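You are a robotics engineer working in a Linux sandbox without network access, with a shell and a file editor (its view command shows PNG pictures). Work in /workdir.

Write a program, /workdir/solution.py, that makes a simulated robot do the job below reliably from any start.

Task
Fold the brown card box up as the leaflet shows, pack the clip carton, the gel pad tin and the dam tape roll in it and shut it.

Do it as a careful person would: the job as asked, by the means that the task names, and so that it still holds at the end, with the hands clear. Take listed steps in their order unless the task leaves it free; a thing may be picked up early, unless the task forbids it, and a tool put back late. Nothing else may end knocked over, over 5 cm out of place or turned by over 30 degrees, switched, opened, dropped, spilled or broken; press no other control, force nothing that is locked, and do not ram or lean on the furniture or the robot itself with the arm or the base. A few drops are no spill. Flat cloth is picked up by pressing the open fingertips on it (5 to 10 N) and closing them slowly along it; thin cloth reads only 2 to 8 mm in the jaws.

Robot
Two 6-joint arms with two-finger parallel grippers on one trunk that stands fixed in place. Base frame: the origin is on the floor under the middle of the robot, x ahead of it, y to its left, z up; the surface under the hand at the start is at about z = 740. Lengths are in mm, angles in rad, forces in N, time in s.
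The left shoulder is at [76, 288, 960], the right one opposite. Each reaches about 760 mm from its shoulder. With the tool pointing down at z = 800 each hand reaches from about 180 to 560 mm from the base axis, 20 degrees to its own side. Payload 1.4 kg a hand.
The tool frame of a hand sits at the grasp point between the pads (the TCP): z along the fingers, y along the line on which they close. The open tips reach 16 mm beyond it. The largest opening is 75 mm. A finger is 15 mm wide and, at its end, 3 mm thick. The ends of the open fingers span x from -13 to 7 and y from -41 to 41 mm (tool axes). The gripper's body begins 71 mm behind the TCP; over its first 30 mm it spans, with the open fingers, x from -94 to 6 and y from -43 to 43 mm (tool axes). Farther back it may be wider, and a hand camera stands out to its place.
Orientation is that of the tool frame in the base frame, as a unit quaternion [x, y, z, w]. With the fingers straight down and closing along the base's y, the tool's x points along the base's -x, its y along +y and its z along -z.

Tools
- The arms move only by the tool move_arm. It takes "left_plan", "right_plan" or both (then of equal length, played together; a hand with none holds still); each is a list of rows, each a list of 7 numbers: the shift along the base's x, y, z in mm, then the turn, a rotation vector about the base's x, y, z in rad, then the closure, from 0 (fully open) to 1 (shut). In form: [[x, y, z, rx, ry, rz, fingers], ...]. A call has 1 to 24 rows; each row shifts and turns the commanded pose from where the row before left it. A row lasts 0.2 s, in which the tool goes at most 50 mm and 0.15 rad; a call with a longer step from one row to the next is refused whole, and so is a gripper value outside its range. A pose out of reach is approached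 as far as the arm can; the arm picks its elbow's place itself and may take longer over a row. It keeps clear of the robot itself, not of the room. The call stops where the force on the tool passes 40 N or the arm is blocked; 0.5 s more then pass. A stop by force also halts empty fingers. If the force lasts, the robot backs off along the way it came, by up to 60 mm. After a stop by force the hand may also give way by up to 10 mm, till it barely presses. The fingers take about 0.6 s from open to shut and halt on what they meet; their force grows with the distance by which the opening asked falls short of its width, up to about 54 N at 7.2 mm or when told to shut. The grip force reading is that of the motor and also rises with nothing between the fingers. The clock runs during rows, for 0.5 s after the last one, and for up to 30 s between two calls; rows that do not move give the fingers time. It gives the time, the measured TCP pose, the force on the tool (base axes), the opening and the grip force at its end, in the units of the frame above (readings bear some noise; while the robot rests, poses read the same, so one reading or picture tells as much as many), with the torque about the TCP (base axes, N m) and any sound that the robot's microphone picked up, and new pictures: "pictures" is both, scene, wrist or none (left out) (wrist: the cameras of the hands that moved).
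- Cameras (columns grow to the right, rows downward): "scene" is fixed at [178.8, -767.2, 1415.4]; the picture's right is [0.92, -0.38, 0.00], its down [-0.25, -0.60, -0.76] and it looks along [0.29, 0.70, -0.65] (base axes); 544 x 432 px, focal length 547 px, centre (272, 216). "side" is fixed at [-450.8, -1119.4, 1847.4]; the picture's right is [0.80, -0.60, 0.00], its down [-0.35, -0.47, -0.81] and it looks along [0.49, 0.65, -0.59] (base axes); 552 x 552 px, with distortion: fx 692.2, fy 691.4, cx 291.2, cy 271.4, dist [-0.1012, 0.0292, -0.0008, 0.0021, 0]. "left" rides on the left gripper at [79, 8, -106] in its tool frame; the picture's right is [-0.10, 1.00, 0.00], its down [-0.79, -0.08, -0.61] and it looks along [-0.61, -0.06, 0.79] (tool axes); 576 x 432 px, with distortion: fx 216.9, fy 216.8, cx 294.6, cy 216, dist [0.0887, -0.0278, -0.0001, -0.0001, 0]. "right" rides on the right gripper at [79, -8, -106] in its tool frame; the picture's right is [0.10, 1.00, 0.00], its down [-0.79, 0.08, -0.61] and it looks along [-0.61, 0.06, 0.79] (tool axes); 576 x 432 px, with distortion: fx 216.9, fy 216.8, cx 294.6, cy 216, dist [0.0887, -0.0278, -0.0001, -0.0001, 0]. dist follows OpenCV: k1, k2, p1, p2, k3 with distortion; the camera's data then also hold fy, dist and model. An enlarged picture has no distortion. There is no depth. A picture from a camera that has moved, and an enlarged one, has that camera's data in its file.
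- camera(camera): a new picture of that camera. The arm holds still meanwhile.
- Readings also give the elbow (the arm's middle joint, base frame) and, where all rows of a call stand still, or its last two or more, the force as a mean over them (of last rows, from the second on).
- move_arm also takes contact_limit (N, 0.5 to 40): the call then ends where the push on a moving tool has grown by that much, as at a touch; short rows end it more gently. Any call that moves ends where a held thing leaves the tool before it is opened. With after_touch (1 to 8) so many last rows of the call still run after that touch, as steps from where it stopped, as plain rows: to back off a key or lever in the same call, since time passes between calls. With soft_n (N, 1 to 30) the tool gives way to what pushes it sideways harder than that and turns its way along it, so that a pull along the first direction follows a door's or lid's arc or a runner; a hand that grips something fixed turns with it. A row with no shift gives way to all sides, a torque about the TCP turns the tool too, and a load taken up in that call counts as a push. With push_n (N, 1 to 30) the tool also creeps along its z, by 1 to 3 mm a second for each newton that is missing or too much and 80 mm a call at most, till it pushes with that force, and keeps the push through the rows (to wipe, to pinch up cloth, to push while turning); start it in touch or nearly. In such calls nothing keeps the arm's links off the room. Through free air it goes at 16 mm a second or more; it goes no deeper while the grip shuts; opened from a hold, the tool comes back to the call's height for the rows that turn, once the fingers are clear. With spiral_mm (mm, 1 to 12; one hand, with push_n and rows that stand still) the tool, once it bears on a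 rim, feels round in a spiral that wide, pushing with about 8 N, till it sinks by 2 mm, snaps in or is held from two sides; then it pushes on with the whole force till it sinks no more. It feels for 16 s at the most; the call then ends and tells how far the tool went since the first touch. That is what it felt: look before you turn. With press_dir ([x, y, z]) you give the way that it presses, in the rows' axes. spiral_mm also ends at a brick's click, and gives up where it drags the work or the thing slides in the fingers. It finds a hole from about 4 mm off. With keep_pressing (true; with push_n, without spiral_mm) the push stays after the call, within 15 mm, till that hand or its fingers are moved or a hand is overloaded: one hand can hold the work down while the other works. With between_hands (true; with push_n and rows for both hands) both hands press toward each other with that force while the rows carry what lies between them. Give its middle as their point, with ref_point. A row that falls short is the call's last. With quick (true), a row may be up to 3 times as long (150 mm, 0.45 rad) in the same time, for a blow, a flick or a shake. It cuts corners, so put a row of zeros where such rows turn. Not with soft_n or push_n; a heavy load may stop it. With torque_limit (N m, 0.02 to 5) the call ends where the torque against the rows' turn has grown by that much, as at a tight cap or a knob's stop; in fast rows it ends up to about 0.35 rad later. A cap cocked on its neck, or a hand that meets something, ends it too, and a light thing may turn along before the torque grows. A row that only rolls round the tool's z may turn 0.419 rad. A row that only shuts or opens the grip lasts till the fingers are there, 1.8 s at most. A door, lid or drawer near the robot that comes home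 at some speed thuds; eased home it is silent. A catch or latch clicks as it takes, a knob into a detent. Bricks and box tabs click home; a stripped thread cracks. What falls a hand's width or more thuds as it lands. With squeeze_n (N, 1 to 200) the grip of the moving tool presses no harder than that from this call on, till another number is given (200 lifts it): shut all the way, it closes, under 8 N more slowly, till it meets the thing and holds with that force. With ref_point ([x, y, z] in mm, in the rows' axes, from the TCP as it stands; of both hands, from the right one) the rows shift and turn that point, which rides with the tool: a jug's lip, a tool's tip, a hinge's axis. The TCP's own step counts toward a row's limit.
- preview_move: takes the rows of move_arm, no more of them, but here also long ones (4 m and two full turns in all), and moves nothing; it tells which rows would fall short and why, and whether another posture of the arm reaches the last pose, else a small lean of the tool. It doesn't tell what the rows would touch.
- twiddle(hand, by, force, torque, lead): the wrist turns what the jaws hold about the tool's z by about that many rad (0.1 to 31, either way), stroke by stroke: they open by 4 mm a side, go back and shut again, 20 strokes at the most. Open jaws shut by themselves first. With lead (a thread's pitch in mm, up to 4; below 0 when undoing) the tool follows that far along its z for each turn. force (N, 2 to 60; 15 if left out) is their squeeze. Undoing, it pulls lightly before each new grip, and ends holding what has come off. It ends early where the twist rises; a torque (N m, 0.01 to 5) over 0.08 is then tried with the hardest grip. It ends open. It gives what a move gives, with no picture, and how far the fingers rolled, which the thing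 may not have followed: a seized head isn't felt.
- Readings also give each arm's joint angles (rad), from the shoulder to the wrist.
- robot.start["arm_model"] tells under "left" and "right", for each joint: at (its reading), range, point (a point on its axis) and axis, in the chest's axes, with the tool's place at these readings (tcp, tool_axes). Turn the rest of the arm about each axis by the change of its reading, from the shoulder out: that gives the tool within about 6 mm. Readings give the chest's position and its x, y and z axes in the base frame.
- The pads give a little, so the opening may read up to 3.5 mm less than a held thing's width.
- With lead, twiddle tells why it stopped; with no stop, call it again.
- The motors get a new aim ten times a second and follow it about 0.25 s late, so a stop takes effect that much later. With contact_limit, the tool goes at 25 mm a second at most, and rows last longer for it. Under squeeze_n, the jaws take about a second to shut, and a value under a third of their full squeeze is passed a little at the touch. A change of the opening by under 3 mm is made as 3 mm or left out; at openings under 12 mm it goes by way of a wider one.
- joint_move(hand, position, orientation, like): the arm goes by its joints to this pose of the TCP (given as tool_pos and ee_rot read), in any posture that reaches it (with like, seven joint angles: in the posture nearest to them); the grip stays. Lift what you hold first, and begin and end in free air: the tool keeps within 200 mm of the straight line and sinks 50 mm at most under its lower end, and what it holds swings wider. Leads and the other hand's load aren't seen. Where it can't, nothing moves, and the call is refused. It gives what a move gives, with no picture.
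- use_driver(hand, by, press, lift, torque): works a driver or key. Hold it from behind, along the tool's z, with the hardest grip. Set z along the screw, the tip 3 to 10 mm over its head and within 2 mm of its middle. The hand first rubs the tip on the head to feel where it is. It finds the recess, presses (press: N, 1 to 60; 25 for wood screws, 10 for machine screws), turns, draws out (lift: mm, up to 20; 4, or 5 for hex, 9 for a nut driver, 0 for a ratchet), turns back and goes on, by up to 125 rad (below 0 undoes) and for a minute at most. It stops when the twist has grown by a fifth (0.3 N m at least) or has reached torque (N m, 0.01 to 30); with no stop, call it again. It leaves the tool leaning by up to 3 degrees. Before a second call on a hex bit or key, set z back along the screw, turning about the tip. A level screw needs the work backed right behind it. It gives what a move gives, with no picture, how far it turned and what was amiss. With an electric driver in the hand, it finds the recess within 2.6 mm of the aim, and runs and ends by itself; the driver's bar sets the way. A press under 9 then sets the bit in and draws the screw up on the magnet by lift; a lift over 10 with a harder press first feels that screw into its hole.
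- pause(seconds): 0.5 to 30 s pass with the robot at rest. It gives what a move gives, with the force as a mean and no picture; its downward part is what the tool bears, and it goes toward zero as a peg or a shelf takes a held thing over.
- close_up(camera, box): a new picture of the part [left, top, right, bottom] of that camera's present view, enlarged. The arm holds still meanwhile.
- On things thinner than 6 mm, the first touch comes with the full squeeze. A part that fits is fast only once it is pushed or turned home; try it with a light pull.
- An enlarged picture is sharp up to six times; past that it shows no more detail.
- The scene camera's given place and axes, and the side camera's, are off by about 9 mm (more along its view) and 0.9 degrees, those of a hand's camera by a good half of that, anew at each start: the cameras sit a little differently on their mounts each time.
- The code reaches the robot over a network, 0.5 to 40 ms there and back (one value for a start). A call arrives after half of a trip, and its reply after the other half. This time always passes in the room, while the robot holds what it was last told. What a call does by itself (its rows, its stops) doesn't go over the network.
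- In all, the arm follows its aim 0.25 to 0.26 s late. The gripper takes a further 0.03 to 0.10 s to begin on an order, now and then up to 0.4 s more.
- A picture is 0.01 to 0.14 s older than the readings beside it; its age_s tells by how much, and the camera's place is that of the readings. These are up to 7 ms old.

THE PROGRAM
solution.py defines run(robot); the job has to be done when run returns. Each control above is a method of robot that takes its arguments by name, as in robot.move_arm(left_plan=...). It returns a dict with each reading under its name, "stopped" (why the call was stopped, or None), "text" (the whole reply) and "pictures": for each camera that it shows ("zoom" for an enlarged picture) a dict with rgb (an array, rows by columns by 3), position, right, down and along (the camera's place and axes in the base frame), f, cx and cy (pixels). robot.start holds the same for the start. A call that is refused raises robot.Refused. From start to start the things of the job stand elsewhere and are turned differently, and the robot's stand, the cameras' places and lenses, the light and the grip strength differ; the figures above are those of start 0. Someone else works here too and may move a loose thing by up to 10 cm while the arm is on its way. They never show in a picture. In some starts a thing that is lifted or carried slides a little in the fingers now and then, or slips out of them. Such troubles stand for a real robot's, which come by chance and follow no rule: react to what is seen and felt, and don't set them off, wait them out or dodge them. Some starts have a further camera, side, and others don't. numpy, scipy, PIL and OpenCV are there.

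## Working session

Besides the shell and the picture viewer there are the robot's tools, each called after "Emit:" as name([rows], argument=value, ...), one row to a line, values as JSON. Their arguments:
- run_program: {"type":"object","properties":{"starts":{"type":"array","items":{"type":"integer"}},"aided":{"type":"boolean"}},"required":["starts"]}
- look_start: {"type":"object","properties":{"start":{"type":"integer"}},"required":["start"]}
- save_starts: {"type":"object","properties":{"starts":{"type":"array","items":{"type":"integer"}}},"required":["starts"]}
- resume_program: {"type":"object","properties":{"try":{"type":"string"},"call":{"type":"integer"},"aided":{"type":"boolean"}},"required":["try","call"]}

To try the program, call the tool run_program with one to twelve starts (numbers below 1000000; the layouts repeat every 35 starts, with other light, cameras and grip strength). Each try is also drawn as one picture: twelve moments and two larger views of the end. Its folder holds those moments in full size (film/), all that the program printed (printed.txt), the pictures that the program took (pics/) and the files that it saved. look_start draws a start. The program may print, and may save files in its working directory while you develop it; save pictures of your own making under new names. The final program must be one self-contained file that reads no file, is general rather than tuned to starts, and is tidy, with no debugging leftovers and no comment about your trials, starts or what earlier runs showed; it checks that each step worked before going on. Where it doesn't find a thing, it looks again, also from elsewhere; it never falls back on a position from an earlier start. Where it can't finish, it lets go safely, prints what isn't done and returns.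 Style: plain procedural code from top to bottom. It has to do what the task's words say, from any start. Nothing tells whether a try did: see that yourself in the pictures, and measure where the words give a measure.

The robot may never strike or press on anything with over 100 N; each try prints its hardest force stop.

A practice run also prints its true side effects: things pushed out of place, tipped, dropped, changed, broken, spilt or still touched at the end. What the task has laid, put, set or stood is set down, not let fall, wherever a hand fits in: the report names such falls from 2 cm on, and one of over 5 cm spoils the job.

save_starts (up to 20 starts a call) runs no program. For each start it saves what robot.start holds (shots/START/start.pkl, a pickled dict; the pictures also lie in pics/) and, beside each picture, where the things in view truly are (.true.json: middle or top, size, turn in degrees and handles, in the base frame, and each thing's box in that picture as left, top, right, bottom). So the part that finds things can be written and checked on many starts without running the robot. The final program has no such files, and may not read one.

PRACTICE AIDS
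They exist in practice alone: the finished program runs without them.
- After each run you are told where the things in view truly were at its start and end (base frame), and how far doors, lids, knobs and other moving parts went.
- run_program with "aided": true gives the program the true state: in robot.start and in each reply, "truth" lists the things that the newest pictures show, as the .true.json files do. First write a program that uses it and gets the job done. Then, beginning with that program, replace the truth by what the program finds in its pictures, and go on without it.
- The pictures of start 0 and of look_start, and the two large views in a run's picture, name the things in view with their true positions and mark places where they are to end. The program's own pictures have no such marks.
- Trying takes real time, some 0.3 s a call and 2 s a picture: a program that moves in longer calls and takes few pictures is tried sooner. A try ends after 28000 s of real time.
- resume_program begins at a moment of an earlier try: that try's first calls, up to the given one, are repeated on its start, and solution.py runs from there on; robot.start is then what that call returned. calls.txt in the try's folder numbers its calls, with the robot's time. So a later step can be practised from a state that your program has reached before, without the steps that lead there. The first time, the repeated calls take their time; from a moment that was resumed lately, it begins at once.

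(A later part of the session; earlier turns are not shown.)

```bash
cd /workdir && cat q5.py
```

```text
# ---------------------------------------------------------------- moving the box about

MIDDLE = vec(0, 56, 0)  # of the flat blank


def on_the_way(place, part):
    """The box so far along its way to a place (x, y, turn)."""
    box = S['box']
    first, last = box['p'] + box['R'] @ MIDDLE, vec(*place[:2], TABLE + 1.5) + about(UP, place[2]) @ MIDDLE
    R = about(UP, part * wrap(place[2] - heading(box['R'][:, 0]))) @ box['R']
    return dict(box, p=first + (last - first) * part - R @ MIDDLE, R=R)


def lies_at(place, reach, turn):
    return np.linalg.norm(S['box']['p'][:2] - place[:2]) < reach and abs(wrap(heading(S['box']['R'][:, 0]) - place[2])) < turn


def slide_blank(place):
    """Draw the flat blank towards a place with a fingertip of each hand, as far as one hold allows."""
    def spot(point, part):
        box = on_the_way(place, part)
        return box['p'] + box['R'] @ point + 3 * UP

    points = [vec(u, v, 0) for v in (-140, -95, -40, 10, 50, 95, 150, 210) for u in (-60, 0, 60)] + [vec(u, v, 0) for u in (-112, 112) for v in (-40, 40)]
    for share in (1, 0.7, 0.5, 0.3):
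        holds = {h: [] for h in HANDS}
        for h in HANDS:
            turns = [tool(b * SIDE[h], out, across * SIDE[h]) for b, out, across in ((0, -20, 25), (-50, -10, 20), (-60, 5, 15), (-40, -25, 35))]
            for point in points:
                path = [spot(point, part) for part in np.linspace(0, share, 4)]
                if min(p[0] for p in path) > S['edge'] + 15:
                    score, R = max(((min(ease(h, p - R @ TIP, R) for p in path), R) for R in turns), key=lambda pair: pair[0])
                    holds[h].append((score, point, R, np.array([balls(p - R @ TIP, R) for p in path])))
        pairs = [(min(a[0], b[0], gap_between(a[3], b[3]).min() / 50, np.linalg.norm(a[1] - b[1]) / 200,
                      (a[3][:, 0, 1] - b[3][:, 0, 1]).min() / 60), a, b) for a in holds['left'] for b in holds['right']]
        score, *chosen = max(pairs, key=lambda pair: pair[0], default=(0,))
        if score > 0.5:
            break
    else:
        raise Trouble('the blank lies out of the reach of both hands')
    point = {h: hold[1] for h, hold in zip(HANDS, chosen)}
    travel({h: way(spot(point[h], 0) + 10 * UP, hold[2], 1, at=TIP) for h, hold in zip(HANDS, chosen)})
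    move({h: [way(spot(point[h], 0)), way(force=-10 * UP)] for h in HANDS}, speed=40)
    pull = {h: 5 * unit(spot(point[h], share) - spot(point[h], 0.9 * share)) - 10 * UP for h in HANDS}
    move({h: [way(spot(point[h], part), force=pull[h]) for part in np.linspace(0, share, 9)[1:]] for h in HANDS}, speed=80)
    for _ in range(3):
        miss = {h: (spot(point[h], share) - place_of(h)) * [1, 1, 0] for h in HANDS}
        if max(map(np.linalg.norm, miss.values())) < 4:
            break
        move({h: way(force=S['arm'][h]['force'] + np.clip(0.3 * miss[h], -3, 3)) for h in HANDS})
    a, b = (place_of(h) for h in HANDS)
    R = about(UP, heading(a - b) - heading(point['left'] - point['right']))
    S['box'] = dict(flat_box(*((a + b - R @ (point['left'] + point['right'])) / 2)[:2], heading(R[:, 0])), angles=S['box']['angles'])
    move({h: [way(force=np.zeros(3)), way(tip + 80 * UP)] for h, tip in zip(HANDS, (a, b))})


def shift_by_side(place):
    """Take the box by a side wall and slide it towards a place, as far as one hold allows."""
    box = S['box']
    edges = (outline_points(box) - box['p']) @ box['R']
    holds = [(vec(u, v, 30), tool(bulge, 0, lean)) for u, name in ((-87, 'left side'), (87, 'right side')) if angle(name) > 70
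             for v in (-25, 0, 25) for bulge in (90, -90) for lean in range(-45, 46, 15)]
    holds = [(point, R) for point, R in holds if clearance(point, R, 34, edges[np.abs(edges[:, 0] - point[0]) > 9]) > 6]
    for share in (1, 0.7, 0.5, 0.3):
        boxes = [on_the_way(place, part) for part in np.linspace(0, share, 7)]
        checks = [(b['p'], b['R']) for b in boxes] + [(b['p'] + 110 * UP, b['R']) for b in (boxes[0], boxes[-1])]
        options = [(min(-3 * R[2, 2] - 1.5, *(ease(h, t + T @ point, T @ R) for t, T in checks)) - abs(point[1]) / 1000, h, point, R)
                   for h in HANDS for point, R in holds]
        score, hand, point, R = max(options, key=lambda option: option[0], default=[0] * 4)
        if score > 0.5:
            break
    else:
        raise Trouble('the box is out of reach')
    (p, turn), *poses = [(b['p'] + b['R'] @ point, b['R'] @ R) for b in boxes]
    travel({OTHER[hand]: parked(OTHER[hand]), hand: [way(p - 60 * turn[:, 2], turn, closure(34), at=np.zeros(3)), way(p)]})
    grip_card(hand)
    move({hand: [way(*pose, force=-2.5 * UP) for pose in poses]}, speed=100, turn=0.5)
    S['box'] = boxes[-1]
    let_go(hand, 26)


def grip_card(hand, least=0.8):
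    move({hand: way(grip=1)}, hold=4, squeeze_n=200)
    if not least < S['reply'][hand + '_width'] < least + 8:
        raise Trouble(f'the {hand} hand missed the card')


def on_front(box):
    """Where the right hand holds the front wall. It leans less than a tilted tray."""
    return pose_on(box, 'base', vec(24, -65.5, 35), np.eye(3))[0], box['R'] @ about([-1, 0, 0], 0.6 * box['angles'][0]) @ tool(0, -42)


def hold_front(place):
    """The right hand takes the tray by its front wall, sets it level, slides it to a place and holds it down there."""
    box = S['box']
    if 'right' not in S['busy']:
        p, R = on_front(box)
        travel({'right': way(p - 45 * R[:, 2], R, closure(44), at=np.zeros(3))})
        settle('right', within=2)
        move({'right': way(p)}, speed=60)
        grip_card('right', 5)
        S['busy'].add('right')
    level = [changed(box, base=tilt) for tilt in np.linspace(angle('base'), 0, 5)[1:]] * int(angle('base') > 3)
    S['box'] = changed(on_the_way(place, 1), base=0, back_wall=angle('back wall') - 5 * bool(level))
    move({'right': [way(*on_front(b)) for b in level] + [way(force=-3 * UP), way(*on_front(S['box'])), way(force=-12 * UP)]}, speed=80, turn=0.5)
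    follow_holder()


def follow_holder():
    """The tray is where the hand that holds it has got to."""
    S['box'] = dict(S['box'], p=S['box']['p'] + (place_of('right', np.zeros(3)) - on_front(S['box'])[0]) * [1, 1, 0])


def shift_by_front(place):
    hold_front(place)
    let_go('right')


# ---------------------------------------------------------------- moves about a crease

def work_at(name):
    """Take a panel's crease as the origin of `local`. Gives the hand on that panel's side, then the other."""
    _, point, axis, _ = PANELS[name]
    along = S['box']['R'] @ [*axis, 0]
    out = np.cross(UP, along)
    along = along * np.sign(along[0])
    S['origin'], S['axes'] = S['box']['p'] + S['box']['R'] @ [*point, 0], np.column_stack([out, along, UP])
    return ('left', 'right') if out[1] > 0 else ('right', 'left')


def local(p=None, R=None, grip=None, force=None, at=None, seconds=0):
    """A way point in the crease's axes: out along the flat panel, along the crease away from the robot, and up."""
    axes = S['axes']
    mirror = vec(1, np.sign(np.linalg.det(axes)), 1)
    return way(None if p is None else S['origin'] + axes @ p, None if R is None else axes @ R * mirror, grip,
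               None if force is None else axes @ force, None if at is None else at * mirror, seconds)


def local_place(hand):
    return (place_of(hand, S['arm'][hand]['at']) - S['origin']) @ S['axes']


def polar(radius, degrees, along=0):
    return vec(radius * np.cos(np.radians(degrees)), along, radius * np.sin(np.radians(degrees)))


def pad_corner(R, opening):
    """In the tool's axes, the lowest point of the pad's end on the finger that lies inside the crease."""
    return vec(6 * np.clip(-R[2, 0] / 0.1, -1, 1), -np.sign(R[0, 1]) * opening / 2, 16)


def hold_down(hand, place, opening):
    """Press the card onto the table with both fingertips."""
    travel({hand: local(place + 12 * UP, tool(0, -40), closure(opening), at=TIP)})
    move({hand: [local(place + 4 * UP), local(force=-18 * UP)]}, speed=40)


def let_set():
    """Keep a crease bent for a while, so that it springs back less."""
    act('pause', seconds=7)


# ---------------------------------------------------------------- folding

def pry_up(name):
    """Raise a flat side wall's edge: one fingertip bears just inside the crease, the other nips the edge and rolls over it."""
    hand = work_at(name)[0]
    R, opening, spot = tool(90, 4, -18), 62.5, vec(-7.5, 25, 1.5)
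    travel({hand: local(spot + 7.5 * UP, R, closure(opening), at=pad_corner(R, opening))})
    settle(hand)
    move({hand: [local(spot), local(force=-20 * UP)]}, speed=30)
    move({hand: local(grip=1)}, hold=6, squeeze_n=12)
    move({hand: local(spot, tool(90, -38, -18), at=pad_corner(R, S['reply'][hand + '_width']))}, turn=0.4, hold=12)
    move({hand: local(spot, tool(90, -22, -18))}, turn=0.4)
    move({hand: local(spot, grip=closure(70), at=pad_corner(R, 70), force=-3 * UP, seconds=0.8)}, squeeze_n=200)
    S['box'] = changed(S['box'], **{name: 17})
    lift_off(hand)


def push_over(name):
    """Get a fingertip under a raised side wall and bend it far over, while the other hand holds the base down."""
    def pushing(degrees, force):
        radius = 49.5 * np.interp(degrees, [30, 110], [0.77, 0.68])
        return local(polar(radius, degrees - 7, 25), tool(90, np.interp(degrees, [50, 160], [50, 15])), force=polar(force, degrees + 90))

    (hand, holder), top, force = work_at(name), 150, 2.5
    travel({hand: local([61.5, 25, 8], tool(90, 50), 1, at=TIP)})
    hold_down(holder, vec(-112, 25, 0), 20)
    move({hand: [pushing(a, np.interp(a, [20, 60], [0, force])) for a in (17, 32, 47, 62)]}, speed=40)
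    for aim in (80, 100, 120, 136, top, top, top):
        move({hand: pushing(aim, force + 0.3)}, speed=40)
        short = aim - 7 - heading(local_place(hand)[::2])
        force = np.clip(force + 0.15 * short, 1, 10)
        if aim == top and abs(short) < 3:
            break
    let_set()
    move({hand: [pushing(a, 0) for a in np.linspace(top, 80, 5)] + [local([60, 25, 90])]}, speed=60)
    S['box'] = changed(S['box'], **{name: 83})
    lift_off(holder)


def fold_ear(name):
    """Take an ear by its faces from above and turn it well past the right angle, while the other hand holds the blank down."""
    s, end = np.sign(PANELS[name][3][0])
    hand, holder = work_at('back wall' if end > 0 else 'front wall')
    box, side, point, now, top, options = S['box'], PANELS[name][0], vec(126 * s, 114 * end, 0), angle(name), 154, []

    def turned(degrees, R):
        return pose_on(changed(box, **{name: degrees, side: max(angle(side), 88)}), name, point, R)

    for face in (1, -1):
        for lean in (0, -12, 12, -24, 24):
            for first in (0, 8, 16):
                R = about(UP, lean) @ frame([-s, 0, 0], [0, 0, face])
                poses = [turned(degrees, R) for degrees in np.linspace(now + first, top, 10)]
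                score = min(ease(hand, p + lift * UP, turn) for p, turn in poses for lift in (0, 70))
                options.append((score - first / 100 - abs(lean) / 100, R, first, poses))
    _, R, first, ((_, turn), *poses) = max(options, key=lambda option: option[0])
    p = pose_on(changed(box, **{name: now + first}), name, point, R)[0]
    hold_down(holder, vec(-215, 25, 0), 60)
    travel({hand: [way(p + 50 * UP, turn, closure(44), at=np.zeros(3)), way(p)]})
    settle(hand)
    grip_card(hand)
    move({hand: [way(*pose) for pose in poses]}, turn=0.6, hold=3)
    let_set()
    move({hand: [way(*turned(degrees, R)) for degrees in np.linspace(top, 94, 5)[1:]]}, turn=0.6)
    S['box'] = changed(box, **{name: 90})
    let_go(hand, 24, 50)
    lift_off(holder)


def fork(x, z, lean, opening, inward, down):
    """The way point of a hand astride the front wall, by its inner fingertip."""
    R = tool(90, lean)
    return local([x, 0, z], R, closure(opening), vec(-inward, 0, -down), vec(0, -np.sign(R[0, 1]) * opening / 2, 16))


def press_along(hand, forks, gain):
    """Take a hand through some forks, adding to their inward and downward forces as it falls short."""
    extra = np.zeros(2)
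    for x, z, lean, opening, *push in forks:
        move({hand: fork(x, z, lean, opening, *(push + extra))}, speed=30, slipping=2)
        extra = np.clip(extra + np.multiply(gain, local_place(hand)[::2] - [x, z]), -5, 4)


def roll_front(name):
    """Raise the front wall and roll the inner wall over the ears, while the other hand holds the box by a side wall.

    The inner finger draws along the inner wall as it presses, so that the wall's top bends first. It then eases the front wall
    off the free side, which the top can so press upright by its ear. A wall that is bent over already is raised by the outer
    finger. At last the jaws close on both walls, which takes the tabs to their slots."""
    def on_side(degrees, box=S['box']):
        return pose_on(changed(box, left_side=degrees), 'left side', vec(-112.5, 24, 0), about([0, -1, 0], 90) @ tool(-90, 0, 30))

    hand, holder = work_at('front wall')
    side, bent = min(angle('left side'), 82), angle('wall top') + angle('inner wall') > 45
    p, R = on_side(side)
    travel({hand: fork(25, 80, 55, 56, 0, 0) if bent else fork(118, 13, 50, 0, 0, 0),
            holder: [way(p - 75 * R[:, 2], R, closure(36), at=np.zeros(3)), way(p)]})
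    settle(holder)
    grip_card(holder)
    if bent:
        path = [fork(3, 65, 55, 56, 1.5, -1), fork(-10, 66, 48, 48, 2.5, -1), fork(-18, 64, 42, 43, 3, -0.5), fork(-30, 59.5, 33, 36, 4, 0)]
    else:
        move({holder: way(*on_side(side, changed(dict(S['box'], p=S['box']['p'] + 14 * UP), base=6)), force=UP)}, speed=60)
        move({hand: fork(94, 13, 50, 0, 0, 0)}, speed=60)
        path = [fork(83, 30, 50, 0, 1, -1), fork(66, 48, 50, 0, 1, -1), fork(42, 61, 50, 0, 1.5, -1), fork(21, 65, 50, 0, 2, -0.5), fork(0, 64, 48, 0, 3.5, 0)]
    move({holder: [way(p, R), way(force=-14 * UP)]}, speed=40)
    move({hand: path[:-1]}, speed=40)
    move({holder: way(*on_side(90.5))})
    move({hand: path[-1]}, speed=30)
    S['origin'] = S['origin'] + np.clip((place_of(hand, path[-1]['at']) - path[-1]['p']) @ S['axes'][:, 0] - 2, -6, 4) * S['axes'][:, 0]
    if bent:
        press_along(hand, [(-27, 48, 22, 32, 3, 3), (-24, 38, 16, 30, 2, 4)], (0, 0.3))
    else:
        press_along(hand, [(-5, 71, 45, 18, 3.5, 0.3), (-12, 70, 43, 24, 4.5, 3), (-19, 65, 35, 31, 3.5, 3.5), (-25, 59, 27, 35, 2.5, 4)], (0.3, 0.3))
        x = local_place(hand)[0]
        press_along(hand, [(x + 9, 55, 22, 12 - x, -1, 3.5), (x + 8, 48, 17, 12 - x, -1, 3.5), (x + 7, 39, 14, 9 - x, -0.5, 3.5)], (0, 0.3))
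        let_set()
    press_along(hand, [(-22, 28, 14, 29, 1, 3.5), (-21, 18, 10, 25, 2, 3.5), (-19, 13, 0, 21, 2.5, 3)], (0, 0.3))
    if local_place(hand)[2] > 28:
        raise Trouble('the inner wall did not go down')
    move({hand: fork(-7, 13, 0, 8, 2, 2) | dict(grip=1)}, hold=7, slipping=2)
    if S['reply'][hand + '_width'] < 5:
        raise Trouble('the jaws did not get both walls')
    for squeeze in (18, 24, 24):
        if S['clicks'] < 2:
            move({hand: way(force=np.zeros(3))}, slipping=2)
            move({hand: [fork(-9.5, local_place(hand)[2], 0, 12.5, 2, 0), fork(-9.5, 16, 0, 12.5, 2, 0)]}, slipping=2, squeeze_n=200)
            move({hand: fork(-7, 16, 0, 8, 2, 2) | dict(grip=1)}, hold=4, slipping=2, squeeze_n=squeeze)
        for force in (10, 17, 23):
            if S['clicks'] < 2 and local_place(hand)[2] > 5:
                move({hand: fork(-7, 10, 0, 8, 0, force) | dict(grip=1)}, slipping=2)
    S['box'] = changed(S['box'], front_wall=90, wall_top=78, inner_wall=101, left_side=90, right_side=90, left_front_ear=90, right_front_ear=90)
    let_go(hand, 30, 90)
    let_go(holder, 30, 80)


def press_tabs(name):
    """Press on the rolled wall's top until its tabs have clicked into the base."""
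    hand = work_at('front wall')[0]
    travel({hand: local([-3.5, 0, 56], tool(160), 1, at=TIP)})
    settle(hand)
    move({hand: local([-3.5, 0, 50])}, speed=20)
    for force in (8, 15, 22, 26):
        move({hand: way(force=-force * UP)}, hold=4)
        if S['clicks'] >= 2 and force > 20:
            S['locked'], S['box'] = True, changed(S['box'], front_wall=90, wall_top=90, inner_wall=90)
            break
    lift_off(hand)


def raise_back(name):
    """Bend the back wall square to the base: the lid is held flat while the tray is rocked up onto the wall."""
    def pushing(degrees, force, radius=146):
        return local(polar(radius, 164 - degrees), tool(90, np.interp(degrees, [0, 90], [-58, -34])), 1, polar(-force, 170 - degrees), TIP)

    holder, hand = work_at(name)
    travel({holder: local([64, 0, 12], tool(180, 40), closure(20), at=TIP), hand: pushing(0, 0, 156)})
    move({holder: [local([64, 0, 4]), local(force=-18 * UP)]}, speed=40)
    move({hand: [pushing(0, 0), pushing(0, 4)]}, speed=30)
    move({hand: [pushing(degrees, 5) for degrees in np.linspace(5, 92, 13)]}, speed=60)
    let_set()
    move({hand: [pushing(degrees, 3) for degrees in np.linspace(85, 48, 6)] + [pushing(46, 0, 180)]}, speed=60)
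    S['box'] = changed(S['box'], base=38, back_wall=38)
    lift_off(holder)


def take_from_end(p, R, opening):
    """The left hand takes a part of the raised lid by its faces."""
    travel({'left': way(p - 45 * R[:, 2], R, closure(opening), at=np.zeros(3))})
    settle('left', within=2)
    move({'left': way(p)}, speed=60)
    grip_card('left')


def fold_wing(name):
    """Take a wing from the lid's end and turn it well past the right angle, while the tray is held."""
    box, s, top = S['box'], np.sign(PANELS[name][3][0][0]), 153
    point, R = vec(116 * s, 220, 0), about(UP, -10 * s) @ frame([0, -1, 0], [0, 0, -s])
    wall, lid, now = angle('back wall'), angle('lid'), angle(name)
    first = max(now, 25) if s < 0 else now

    def turned(degrees):
        part = np.clip((degrees - first) / 90, 0, 1)
        return pose_on(changed(box, back_wall=wall + 12 * part, lid=lid + 8 * part, **{name: degrees}), name, point, R)

    take_from_end(turned(now)[0], turned(first)[1], 56)
    move({'left': [way(*turned(degrees)) for degrees in np.linspace(first, top, 12)]}, turn=0.6)
    let_set()
    S['box'] = changed(box, **{name: 90})
    move({'left': [way(*turned(degrees)) for degrees in np.linspace(top, 94, 5)[1:]] + [way(*pose_on(S['box'], name, point, R))]}, turn=0.6)
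    let_go('left', 30)
    follow_holder()


def fold_flap(name):
    """Take the flap and turn it over while the lid is lowered onto the table, which bears the strain."""
    box, top = S['box'], 112
    point, R = vec(0, 278, 0), about(UP, 30) @ frame([0, -1, 0], [0, 0, -1])
    wall, lid, now = angle('back wall'), angle('lid'), angle(name)

    def turned(part, flap):
        return pose_on(changed(box, base=wall * part, lid=lid + (15 - lid) * part, lid_flap=flap), name, point, R)

    take_from_end(*turned(0, now), 50)
    move({'left': [way(*turned(part, now + (top - now) * part)) for part in np.linspace(0, 1, 10)[1:]]}, speed=80, turn=0.5)
    let_set()
    move({'left': [way(*turned(part, top * (0.6 + 0.4 * part))) for part in np.linspace(1, 0, 7)[1:]]}, speed=80, turn=0.5)
    S['box'] = changed(box, lid_flap=0.6 * top)
    let_go('left', 30)


def behind_lid(wall, lid, force=None):
    """The way point of a hand with one fingertip on the lid and the other behind the back wall."""
    tip = polar(49.3, wall) + polar(58, wall + lid) + polar(2, wall + lid - 90)
    across = tip - polar(36, wall) - polar(2.5, wall - 90)
    R, opening = tool(90, min(66, 180 - heading(across[::2]))), np.linalg.norm(across) * (wall > 60)
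    return local(tip + [0, 66, 0], R, closure(opening), force, vec(0, np.sign(R[2, 1]) * opening / 2, 16))


def astride_flap(lid, flap, off=0, force=None):
    """The way point of a hand with one fingertip on the flap and the other on the lid."""
    crease = polar(49.3, 90) + polar(127.9, 90 + lid, 54)
    tip = crease + polar(30, 90 + lid + flap) + polar(2 + off, lid + flap)
    across = crease - polar(18, 90 + lid) + polar(2, lid) - tip
    R, opening = tool(90, -heading(across[::2]), -14), np.linalg.norm(across)
    return local(tip, R, closure(opening), force, vec(0, -np.sign(R[0, 1]) * opening / 2, 16))


def shut_lid(name):
    """One hand bends the back wall and the lid over, while the other holds the box down and then tucks the flap in."""
    (behind, ahead), flap, force = work_at('back wall'), angle('lid flap'), 2.5
    travel({ahead: local([-100, 87, 58], tool(90, -50), 1, at=TIP), behind: dict(behind_lid(50, 0), p=local([170, 66, 55])['p'])})
    settle(ahead, behind)
    move({ahead: [local([-100, 87, 49]), local(force=-9 * UP)]}, speed=30)
    move({behind: [behind_lid(wall, lid, polar(push, wall + lid + 90)) for wall, lid, push in ((38, 0, 0), (55, 0, 0.3), (72, 2, 0.8), (90, 6, 1.5))]}, speed=60)
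    for lid in (20, 34, 48, 59, 59, 59):
        aim = behind_lid(90, lid, polar(force, 190 + lid))
        move({behind: aim}, speed=40)
        short = (aim['p'] - place_of(behind, aim['at'])) @ S['axes'] @ polar(1, 180 + lid)
        if lid == 59 and abs(short) < 1.5:
            break
        force = np.clip(force + 0.25 * short, 1, 7)
    move({behind: local(force=force * vec(-0.3, 0, -1))})
    over = astride_flap(58, flap, 8)
    move({ahead: [local(force=np.zeros(3)), local([-106, 87, 58]), local([-175, 87, 75]), local([-180, 54, 140]), over | dict(p=over['p'] + 40 * UP)]}, speed=100)
    move({ahead: over}, speed=50)
    parts = np.linspace(0, 1, 4)
    move({ahead: [astride_flap(59, flap + (112 - flap) * part, 0, vec(3.8, 0, -0.5) * part) for part in parts],
          behind: [local(force=vec(-0.3 * force - 2.4 * part, 0, -force)) for part in parts]}, speed=30, hold=3)
    move({ahead: [astride_flap(lid, 112, 0, vec(3.8, 0, -1.5)) for lid in (67, 74)], behind: [behind_lid(90, lid) for lid in (66, 74)]}, speed=20, hold=3)
    for force in (3, 5, 7):
        if local_place(ahead)[2] > 60:
            move({ahead: local(force=vec(3.8, 0, -force))}, hold=3)
    if local_place(ahead)[2] > 62:
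        raise Trouble('the flap does not go into the box')
    move({behind: local(force=vec(-1.5, 0, -4))})
    move({ahead: [local(force=np.zeros(3)), local([-165, 54, 90]), local([-150, 0, 125])]}, speed=60)
    move({ahead: local([-124, 0, 100], tool(90), closure(16), at=TIP)})
    move({ahead: local([-124, 0, 66])}, speed=80)
    move({ahead: local([-124, 0, 50], force=-6 * UP), behind: behind_lid(90, 89, vec(-1, 0, -2))}, speed=20)
    for force in (10, 14):
        if local_place(ahead)[2] > 52:
            move({ahead: way(force=-force * UP)})
    let_set()
    S['box'] = changed(S['box'], back_wall=88, lid=92, lid_flap=88, left_lid_wing=90, right_lid_wing=90)
    move({ahead: [local(force=np.zeros(3)), local([-150, 0, 130])], behind: [local(force=np.zeros(3)), local([10, 66, 90])]})
```

```bash
cd /workdir && cat q6.py; grep -n "def begin" -A22 old/q1.py; cat dev.py aid.py x.py
```

```text
# ---------------------------------------------------------------- carrying the things

SIZES = {'clip carton': (70, 45, 21), 'gel pad tin': (51, 51, 19), 'dam tape roll': (54, 54, 18)}
PACKED = {'clip carton': (46, 2), 'gel pad tin': (-8, 26), 'dam tape roll': (-45, -20)}  # places on the box's base
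SQUEEZE = 14
GRASP = 20  # the TCP's height over a held thing's underside


def is_round(name):
    return SIZES[name][0] == SIZES[name][1]


def thing_points(name, spot):
    """Points round the lower and the upper rim of a thing at a spot (x, y, z of its underside, turn)."""
    length, width, height = SIZES[name]
    ring = np.array([polar(1, degrees)[::2] for degrees in range(0, 360, 15)])
    if not is_round(name):
        ring /= np.abs(ring).max(1, keepdims=True)
    ring = ring * [length / 2, width / 2]
    return np.vstack([np.c_[ring, np.full(len(ring), z)] for z in (0, height)]) @ about(UP, spot[3]).T + spot[:3]


def obstacles(name):
    """Points on the raised parts of the box and on the other things."""
    points = outline_points(S['box'])
    return np.vstack([points[points[:, 2] > TABLE + 8]] + [thing_points(n, spot) for n, spot in S['things'].items() if n != name])


def holds_at(hand, name, spot, lean, opening, points):
    """The turns of the hand that can hold a thing at a spot, each with a mark for its reach and its room. A spot's turn may be left open."""
    p, options = spot[:3] + GRASP * UP, []
    for turn in np.arange(-180, 180, 15) if is_round(name) or np.isnan(spot[3]) else spot[3] + vec(0, 180):
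        R = about(UP, turn) @ tool(0, *lean)
        reach = min(ease(hand, p + lift * UP, R) for lift in (0, 75))
        if reach > 0.2:
            options.append((min(reach, clearance(p, R, opening, points) / 6), turn, R))
    return options


def route(hand, name, first, last):
    """Way points for a held thing between two poses of the TCP, as low over the table as the box and the other things allow."""
    points, options = obstacles(name), []
    far = points[:, 0].max() + 70
    for corners in ([], [(far, first[0][1]), (far, last[0][1])]):
        corners = np.array([first[0][:2], *corners, last[0][:2]])
        lengths = np.r_[0, np.cumsum(np.linalg.norm(np.diff(corners, axis=0), axis=1) + 1e-6)]
        parts, poses = np.linspace(0, 1, int(lengths[-1] / 30) + 6), []
        for part, (_, turned) in zip(parts, between(hand, *[(p + R @ TIP, R) for p, R in (first, last)], parts)):
            R = about(UP, heading(turned[:, 1]) - heading(first[1][:, 1])) @ first[1]
            p = vec(*(np.interp(part * lengths[-1], lengths, corners[:, i]) for i in (0, 1)), TABLE + GRASP + 18)
            under = points[np.linalg.norm(points[:, :2] - p[:2], axis=1) < SIZES[name][0] / 2 + 25, 2]
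            p[2] = max(p[2], under.max(initial=0) + GRASP + 14)
            while clearance(p, R, SIZES[name][1], points) < 12:
                p[2] += 8
            poses.append((p, R))
        heights = [p[2] for p, _ in poses]
        poses = [(vec(*p[:2], max(heights[max(i - 1, 0):i + 2])), R) for i, (p, R) in enumerate(poses)]
        if all(ease(hand, *pose) > 0.1 for pose in poses):
            options.append((max(heights) + lengths[-1] / 20, [way(*pose) for pose in poses]))
    return min(options, key=lambda option: option[0], default=(0, None))[1]


def plan_carry(name, goal):
    """The hand that suits best, and its axes at the start and at the goal. None where there is no way."""
    spot, points, options = S['things'][name], obstacles(name), []
    for lean in [(out, across) for across in (0, -8, 8, -16, 16) for out in (0, 15, -15, 30, -30, -42)]:
        for hand in HANDS:
            firsts = holds_at(hand, name, spot, lean, SIZES[name][1] + 16, points)
            lasts = holds_at(hand, name, goal, lean, SIZES[name][1] + 5, points) if firsts else []
            options += [(min(a[0], b[0]) - abs(lean[0]) / 100 - abs(lean[1]) / 30 - abs(wrap(a[1] - b[1])) / 600, hand, a[2], b[2]) for a in firsts for b in lasts]
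        if options and max(option[0] for option in options) > 0.75:
            break
    for score, hand, first, last in sorted(options, key=lambda option: -option[0])[:40:2]:
        if score > -0.6 and route(hand, name, (spot[:3] + GRASP * UP, first), (goal[:3] + GRASP * UP, last)):
            return hand, first, last


def carry(name, goal):
    """Pick a thing up and set it down at a spot."""
    width = SIZES[name][1]
    for _ in range(4):
        spot, plan = S['things'][name], plan_carry(name, goal)
        if plan is None:
            raise Trouble(f'no hand can carry the {name}')
        hand, first, last = plan
        travel({OTHER[hand]: parked(OTHER[hand]), hand: way(spot[:3] + (GRASP + 75) * UP, first, 0, at=np.zeros(3))}, hold=3)
        match, S['things'][name] = spot_thing(name, in_base(hand_view(hand, call('camera', camera=hand)['pictures'][hand])))
        if match < 0.5:
            S['things'][name] = spot
            raise Trouble(f'the {name} is not where it was')
        twist = 0 if is_round(name) else wrap(2 * (S['things'][name][3] - spot[3])) / 2
        if np.linalg.norm(S['things'][name][:2] - spot[:2]) < 12 and abs(twist) < 8:
            break
    else:
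        raise Trouble(f'the {name} does not stay in its place')
    p, end, first = S['things'][name][:3] + GRASP * UP, goal[:3] + GRASP * UP, about(UP, twist) @ first
    path = route(hand, name, (p, first), (end, last))
    if path is None:
        raise Trouble(f'there is no way for the {name}')
    move({hand: way(p + 30 * UP, first, closure(min(width + 18, 75)))})
    settle(hand, within=1.5)
    move({hand: way(p)}, speed=60)
    move({hand: way(grip=1)}, hold=6, squeeze_n=SQUEEZE)
    if not width - 8 < S['reply'][hand + '_width'] < width + 3:
        raise Trouble(f'the hand missed the {name}')
    try:
        move({hand: path + [way(end + 28 * UP, last)]}, speed=120)
        settle(hand)
    except Trouble:
        if S['reply'][hand + '_width'] > width - 8:
            travel({hand: way(p, first, at=np.zeros(3))}, speed=100)
        raise
    move({hand: [way(end), way(force=-1.5 * UP)]}, speed=40)
    S['things'][name] = vec(*goal[:3], heading(last[:, 1]) - 90)
    move({hand: [way(force=np.zeros(3)), way(grip=closure(width + 6), seconds=0.8), way(seconds=0.6), way(end + 70 * UP)]}, speed=80, squeeze_n=200)


def in_the_way(spot, place):
    """Whether a thing at this spot would be where the box is worked on, or where it passes on its way to a place."""
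    swept = np.vstack([outline_points(on_the_way(place, part))[::3] for part in np.linspace(0, 1, 12)])
    return -385 < spot[1] < 330 or np.linalg.norm(swept[:, :2] - spot[:2], axis=1).min() < 65


def set_aside(name, place):
    """Carry a thing to the nearest free spot beside the working room."""
    here = S['things'][name]
    spots = [vec(x, y, TABLE, np.nan) for x in np.arange(max(S['edge'] + 60, 300), 580, 35) for y in (-410, -450, -490, 350, 400, 450, 490)]
    spots = [spot for spot in spots if not in_the_way(spot, place)
             and all(np.linalg.norm(spot[:2] - other[:2]) > 100 for n, other in S['things'].items() if n != name)]
    for spot in sorted(spots, key=lambda spot: np.linalg.norm(spot[:2] - here[:2]) + abs(spot[0] - 420))[:8]:
        if plan_carry(name, spot):
            return carry(name, spot)
    raise Trouble(f'there is no free spot for the {name}')


def packed_spot(name):
    box = S['box']
    return vec(*(box['p'] + box['R'] @ [*PACKED[name], 1.5]), heading(box['R'][:, 1]))


def is_packed(name, spare):
    """Whether a thing lies near its place in the box, clear of where the wings and the flap go in, give or take `spare`."""
    x, y, _ = ((thing_points(name, S['things'][name]) - S['box']['p']) @ S['box']['R']).T
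    off = np.hypot(*(vec(x.mean(), y.mean()) - PACKED[name]))
    return off < 14 + 4 * spare and np.abs(x).max() < 80 + spare and -57 - spare < y.min() and y.max() < 66 + spare


# ---------------------------------------------------------------- the job

def safely(step, *arguments):
    """Do a step, and draw back if it goes wrong. Tells whether it ran to its end."""
    try:
        step(*arguments)
    except (Trouble, S['robot'].Refused) as trouble:
        print(f'Drawing back: {trouble}')
        back_off()
        return False
    return True


def attempt(step, *arguments):
    """Try a step, then look at the box."""
    safely(step, *arguments)
    if not safely(observe, step, arguments[0]):
        observe(step, arguments[0])


def clear_table(place):
    find_things(*SIZES)
    for name in SIZES:
        for _ in range(5):
            if not in_the_way(S['things'][name], place):
                break
            safely(set_aside, name, place)
            S['cams'] = look_from(POSTS[0])
            find_things(*SIZES)
        else:
            raise Trouble(f'the {name} is in the way')
    observe(set_aside, None)


def bring_box(place, reach=18, turn=6):
    """Get the box to lie level at a place (x, y, turn)."""
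    for _ in range(12):
        if lies_at(place, reach, turn) and angle('base') < 8:
            return
        if angle('back wall') > 20:
            attempt(shift_by_front, place)
        else:
            attempt(shift_by_side if max(angle('left side'), angle('right side')) > 70 else slide_blank, place)
    raise Trouble('the box could not be brought to its working place')


def fold(step, name, least, place):
    """Repeat a step, with the box at its place, until the panel is seen to stand at the least angle."""
    for _ in range(4):
        if angle(name) >= least:
            return
        if step is fold_wing:
            attempt(hold_front, place)
        else:
            bring_box(place)
        if step is not fold_wing or S['busy']:
            attempt(step, name)
    if angle(name) < least:
        raise Trouble(f'the {name} is not folded')


def place_for(work):
    """Where the box is to lie (x, y, turn) for a part of the work: in easy reach, and far enough from the table's edge."""
    x, y, turn, room = {'sides': (338, 0, -90, 0), 'ears': (358, 0, 0, 0), 'walls': (365, 0, 0, 95), 'left wing': (440, -150, 5, 0),
                        'right wing': (400, -120, 20, 0), 'lid': (375, -30, 0, 60)}[work]
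    return vec(max(x, S['edge'] + room) if room else x, y, turn)


def make_room():
    calibrate()
    clear_table(place_for('sides'))
    bring_box(place_for('sides'), 12, 5)
    recheck_calibration()


def fold_sides():
    for name in ('left side', 'right side'):
        fold(pry_up, name, 11, place_for('sides'))
        fold(push_over, name, 76, place_for('sides'))


def fold_ears():
    for name in ('left back ear', 'right back ear', 'left front ear', 'right front ear'):
        fold(fold_ear, name, 83, place_for('ears'))


def fold_front():
    for _ in range(5):
        bring_box(place_for('walls'))
        attempt(roll_front, 'front wall')
        if angle('front wall') > 80:
            bring_box(place_for('walls'))
            attempt(press_tabs, 'wall top')
        if S['locked']:
            return
    if angle('front wall') < 80:
        raise Trouble('the front wall does not stay up')
    print('The front wall stands, but its tabs were not heard to click.')


def fold_lid():
    fold(raise_back, 'back wall', 25, place_for('walls'))
    fold(fold_wing, 'left lid wing', 82, place_for('left wing'))
    fold(fold_wing, 'right lid wing', 82, place_for('right wing'))
    attempt(shift_by_front, place_for('lid'))
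    fold(fold_flap, 'lid flap', 55, place_for('lid'))


def pack():
    """Carry one thing after the other into the box, until all are seen to lie in it."""
    tries = dict.fromkeys(SIZES, 0)
    while True:
        bring_box(place_for('lid'))
        for name in SIZES:
            find_things(name)
            if not is_packed(name, 6 * max(tries[name] - 1, 0)):
                break
        else:
            return
        if tries[name] == 5:
            raise Trouble(f'the {name} is not packed')
        tries[name] += 1
        attempt(carry, name, packed_spot(name))


def shut():
    fold(shut_lid, 'lid', 86, place_for('lid'))


JOB = [('making room for the box', make_room), ('folding the sides up', fold_sides), ('folding the ears in', fold_ears),
       ('rolling the front wall', fold_front), ('folding the back wall, the wings and the flap', fold_lid), ('packing', pack), ('shutting the lid', shut)]


def run(robot):
    begin(robot)
    for i, (_, part) in enumerate(JOB):
        try:
            part()
        except (Trouble, robot.Refused) as trouble:
            print(f'Giving up, as {trouble}. Not done:', ', '.join(words for words, _ in JOB[i:]))
            back_off()
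            break
    else:
        print('The box is folded, packed and shut.')
    safely(travel, {h: parked(h) for h in HANDS})
289:def begin(robot):
290-    S.clear()
291-    S.update(robot=robot, reply=robot.start, cal={h: np.zeros(17) for h in HANDS}, scene=np.zeros(6), tips={h: [] for h in HANDS},
292-             box=flat_box(400, 0, 0), things={}, busy=set(), clicks=0, locked=False)
293-    S['arm'] = {h: dict(grip=0.0, at=TIP, lag=LAG) for h in HANDS}
294-    S['lens'] = {h: hand_view(h, robot.start['pictures'][h]) for h in HANDS} | dict(scene=robot.start['pictures']['scene'])
295-    for h in HANDS:
296-        adopt(h)
297-

# ================= development aids
import pickle, os, time, sys
np.set_printoptions(precision=1, suppress=True, linewidth=200)
DEV = dict(calls=0, truth={}, log=[], obs=0, verbose=False)
LOG = open('log.txt', 'a') if 'runs' in os.getcwd() else sys.stdout
say = print
def print(*a, **k): say(*a, **k, file=LOG, flush=True)
class Spy:
    def __init__(s, robot): s.r = robot; s.start = robot.start; s.Refused = robot.Refused; note(robot.start)
    def __getattr__(s, name):
        def call(**kw):
            r = getattr(s.r, name)(**kw); DEV['calls'] += 1; note(r)
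            if r.get('stopped') or 'short by' in r['text']: print('   STOP', DEV['calls'], where(), r['stopped'], [l[:200] for l in r['text'].split('\n') if 'short by' in l])
            for l in r['text'].split('\n'):
                if 'heard' in l or 'click' in l: print('   SOUND', DEV['calls'], where(), l[:120])
            return r
        return call
def where():
    f = sys._getframe(1)
    while f and f.f_code.co_name in ('call', 'act', 'move', 'travel', 'where', 'settle', 'mv', 'look'): f = f.f_back
    return f'{f.f_code.co_name}:{f.f_lineno}'
def note(r):
    for t in r.get('truth', []) or []: DEV['truth'][t['name'].replace('brown card box', '').strip() or 'base'] = dict(t, call=DEV['calls'])
def save(name):
    pickle.dump(({k: v for k, v in S.items() if k != 'robot'}, DEV), open(f'ck_{name}.pkl', 'wb')); print('CHECKPOINT', name, 'call', DEV['calls'], 't', S['reply']['clock'], 'real', round(time.time() - T0))
def load(robot, path):
    s, d = pickle.load(open(path, 'rb')); S.clear(); S.update(s); DEV.update(d); S['robot'] = Spy(robot)
T0 = time.time()
short = lambda n: ''.join(w[0] for w in n.split()) if n != 'lid' else n
def truth(tag='', cam='scene'):
    if cam: S['robot'].camera(camera=cam)
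    T = DEV['truth']; seen = DEV.setdefault('seen', {}); b = T['base']
    print('  T', DEV['calls'], tag, b['centre'], b['yaw'], b['tilt'], ' '.join(f"{short(k)}={t['now']}" for k, t in sorted(T.items()) if 'now' in t and abs(t['now'] - seen.get(k, 0)) > 1))
    seen.update({k: t['now'] for k, t in T.items() if 'now' in t and abs(t['now'] - seen.get(k, 0)) > 1})
def true_box():
    T = DEV['truth']; tilted = T['base']['tilt'] > 4; P, Q = ([], []) if tilted else ([(0, 0)], [T['base']['centre'][:2]])
    for n in ('back wall',) if tilted else ('left side', 'right side', 'front wall', 'back wall'):
        if n in T and (tilted or T[n]['call'] == T['base']['call']): P.append(PANELS[n][1]); Q.append(T[n]['pivot'][:2])
    P = np.array(P, float); Q = np.array(Q, float)
    x = least_squares(lambda v: np.r_[((P @ about(UP, v[2])[:2, :2].T) + v[:2] - Q).ravel(), v[2] - T['base']['yaw']], [*Q[0], T['base']['yaw']]).x
    b = flat_box(*x)
    for n, i in INDEX.items():
        if n in T and 'now' in T[n]: b['angles'][i] = T[n]['now']
    if tilted: b['angles'][0] = T['base']['tilt']
    return b
def true_thing(n):
    t = DEV['truth'][n]; return vec(*t['centre'][:2], t['centre'][2] - SIZES[n][2] / 2, t.get('yaw', 0))
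def record(kind, **data):
    DEV['obs'] += 1
    pickle.dump(dict(data, kind=kind, true=true_box() if has_truth() else None, off=DEV.get('off'), things={n: true_thing(n) for n in SIZES if n in DEV['truth']}, step=DEV.get('step'), truth=DEV['truth'],
                     S={k: v for k, v in S.items() if k in ('box', 'things', 'cal', 'scene', 'edge', 'busy', 'locked')}, joints={h: read_joints(h) for h in HANDS}), open(f"obs_{DEV['obs']:03d}.pkl", 'wb'))
def zoom(P, rad, name='scene'):
    return enlarged(camera_of(S['lens']['scene']), np.asarray(P) + rad * np.vstack([np.eye(3), -np.eye(3)]))
def W(*v): b = S['box']; return b['p'] + b['R'] @ (vec(*v) - [0, 0, 1.5])
def hgap(): return round(float(gap_between(*[balls(*true_pose(h)) for h in HANDS])))
_move = move
def move(ways, **kw):
    if DEV['verbose'] and 'pictures' not in kw and sys._getframe(1).f_code.co_name in DEV['verbose']:
        _move(ways, pictures=DEV.get('pics', 'wrist'), **kw); r = S['reply']; A = S.get('axes', np.eye(3))
        T = DEV['truth']; i = lambda v: ' '.join(f'{x:.0f}' for x in v)
        print('  ', where().split(':')[1], *[f"{h[0]} {i(local_place(h))} e {i((place_of(h, S['arm'][h]['at']) - S['arm'][h]['p'] - S['arm'][h]['R'] @ S['arm'][h]['at']) @ A)} w{r[h + '_width']:.1f}" for h in ways], 'F', i(S['arm'][list(ways)[0]]['force'] @ A), end=''); brief()
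    else: _move(ways, **kw)
    if kw.get('squeeze_n') == SQUEEZE: print('   grasp', [(S['reply'][h + '_width'], S['reply'][h + '_grasp_force']) for h in ways])
_safely = safely
def safely(step, *a):
    if step not in (observe, travel): DEV['step'] = f"{step.__name__} {a[0]}"; save_quiet()
    return _safely(step, *a)
def save_quiet():
    pickle.dump(({k: v for k, v in S.items() if k != 'robot'}, DEV), open(f"ck_{DEV['calls']}.pkl", 'wb')); print('>', DEV['calls'], DEV['step'], 't', round(S['reply']['clock']))
STAGES = ['start', 'sides', 'ears', 'front', 'back', 'pack', 'shut']
def stages(first='start', last='shut'):
    for i in range(STAGES.index(first), STAGES.index(last) + 1):
        JOB[i][1](); save(STAGES[i])
def start(robot):
    begin(Spy(robot))
def autoload(robot, *paths):
    paths = [f'/workdir/runs/{p.split()[0]}/ck_{p.split()[1]}.pkl' for p in paths]
    gap = lambda r: abs(r['clock'] - robot.start['clock']) + np.abs(np.subtract(r['left_tool_pos'], robot.start['left_tool_pos'])).sum()
    best = min((gap(pickle.load(open(p, 'rb'))[0]['reply']), p) for p in paths); load(robot, best[1]); print('loaded', best)
_run = run
def full(robot):
    try: _run(Spy(robot))
    finally: say([l.strip()[:150] for l in open('log.txt') if l.startswith(('Giving', 'The '))], 'drawn back', sum(l.startswith('Drawing') for l in open('log.txt')))

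def brief():
    T = DEV['truth']; seen = DEV.setdefault('seen', {}); b = T['base']; pose = [round(v) for v in (*b['centre'], b['yaw'], b['tilt'])]
    moved = np.abs(np.subtract(pose, DEV.get('pose', 0))).max() > 1
    if moved: DEV['pose'] = pose
    print(' |', *pose * int(moved), ' '.join(f"{short(k)}={t['now']:.0f}" for k, t in sorted(T.items()) if 'now' in t and abs(t['now'] - seen.get(k, 0)) > 1.5))
    seen.update({k: t['now'] for k, t in T.items() if 'now' in t and abs(t['now'] - seen.get(k, 0)) > 1.5})
_hold_down = hold_down
def hold_down(hand, *a): _hold_down(hand, *a); r = S['reply']; print('   hold', hand, r[hand + '_ft_force'], round(local_place(hand)[2], 1))
# ---- compare vision with the truth
def has_truth(): return 'base' in DEV['truth']
def set_off():
    if has_truth(): DEV['off'] = S['box']['p'] - true_box()['p']; print('off', DEV['off'], round(wrap(heading(S['box']['R'][:, 0]) - heading(true_box()['R'][:, 0])), 2), end=' ')
    print('scene', S['scene'][:3], np.degrees(S['scene'][3:]), 'views', len(S['views']))
_calibrate, _recheck, _fit_box, _find_things, _spot_thing = calibrate, recheck_calibration, fit_box, find_things, spot_thing
def calibrate(): _calibrate(); set_off(); print('edge', S['edge'], 'box', S['spots'])
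def recheck_calibration(): _recheck(); set_off()
def fit_box(cams, expected, step, name):
    b, share = _fit_box(cams, expected, step, name); record('box', cams=S['cams'], expected=expected, fitted=b, share=share, stepname=step.__name__, name=name)
    old = DEV.get('angles', np.zeros(15)); DEV['angles'] = b['angles']
    line = f"  seen #{DEV['obs']} {share:.2f} {b['p'][0]:.0f} {b['p'][1]:.0f} {heading(b['R'][:, 0]):.1f} " + ' '.join(f"{short(n)}={b['angles'][i]:.0f}" for n, i in INDEX.items() if abs(b['angles'][i] - old[i]) > 2)
    if has_truth():
        t = true_box(); d = b['p'] - t['p'] - DEV['off']; e = b['angles'] - t['angles']
        line += f" | err {d[0]:.1f} {d[1]:.1f} {wrap(heading(b['R'][:, 0]) - heading(t['R'][:, 0])):.1f} " + ' '.join(f"{short(n)}:{b['angles'][i]:.0f}({t['angles'][i]:.0f})" for n, i in INDEX.items() if abs(e[i]) > 4 and (i not in (2, 3) or b['angles'][1] < 80))
    print(line); return b, share
def thing_line(n, spot):
    if not has_truth() or n not in DEV['truth']: return f'{n.split()[-1]} {spot}'
    d = spot - true_thing(n) - [*DEV['off'], 0]
    return f"{n.split()[-1]} {spot} err {d[0]:.0f} {d[1]:.0f} {0 if is_round(n) else wrap(2 * d[3]) / 2:.0f}" + (f" TILT {DEV['truth'][n]['tilt']}" if DEV['truth'][n].get('tilt', 0) > 4 else '')
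def find_things(*names):
    c = DEV['calls']
    try: _find_things(*names)
    finally: record('things', cams=S['cams'])
    print(f"  found #{DEV['obs']} +{DEV['calls'] - c}", '; '.join(thing_line(n, S['things'][n]) for n in names))
def spot_thing(name, cam):
    m, spot = _spot_thing(name, cam)
    if sys._getframe(1).f_code.co_name == 'carry': record('thing', cams=[cam], name=name); print(f"  hover #{DEV['obs']} {m:.2f}", thing_line(name, spot))
    return m, spot
def run(robot):
    autoload(robot,'086_start72 390','089_start84 455','095_start122 428','095_start124 405'); DEV['verbose']=['shut_lid']
    attempt(shut_lid,'lid'); truth()
```

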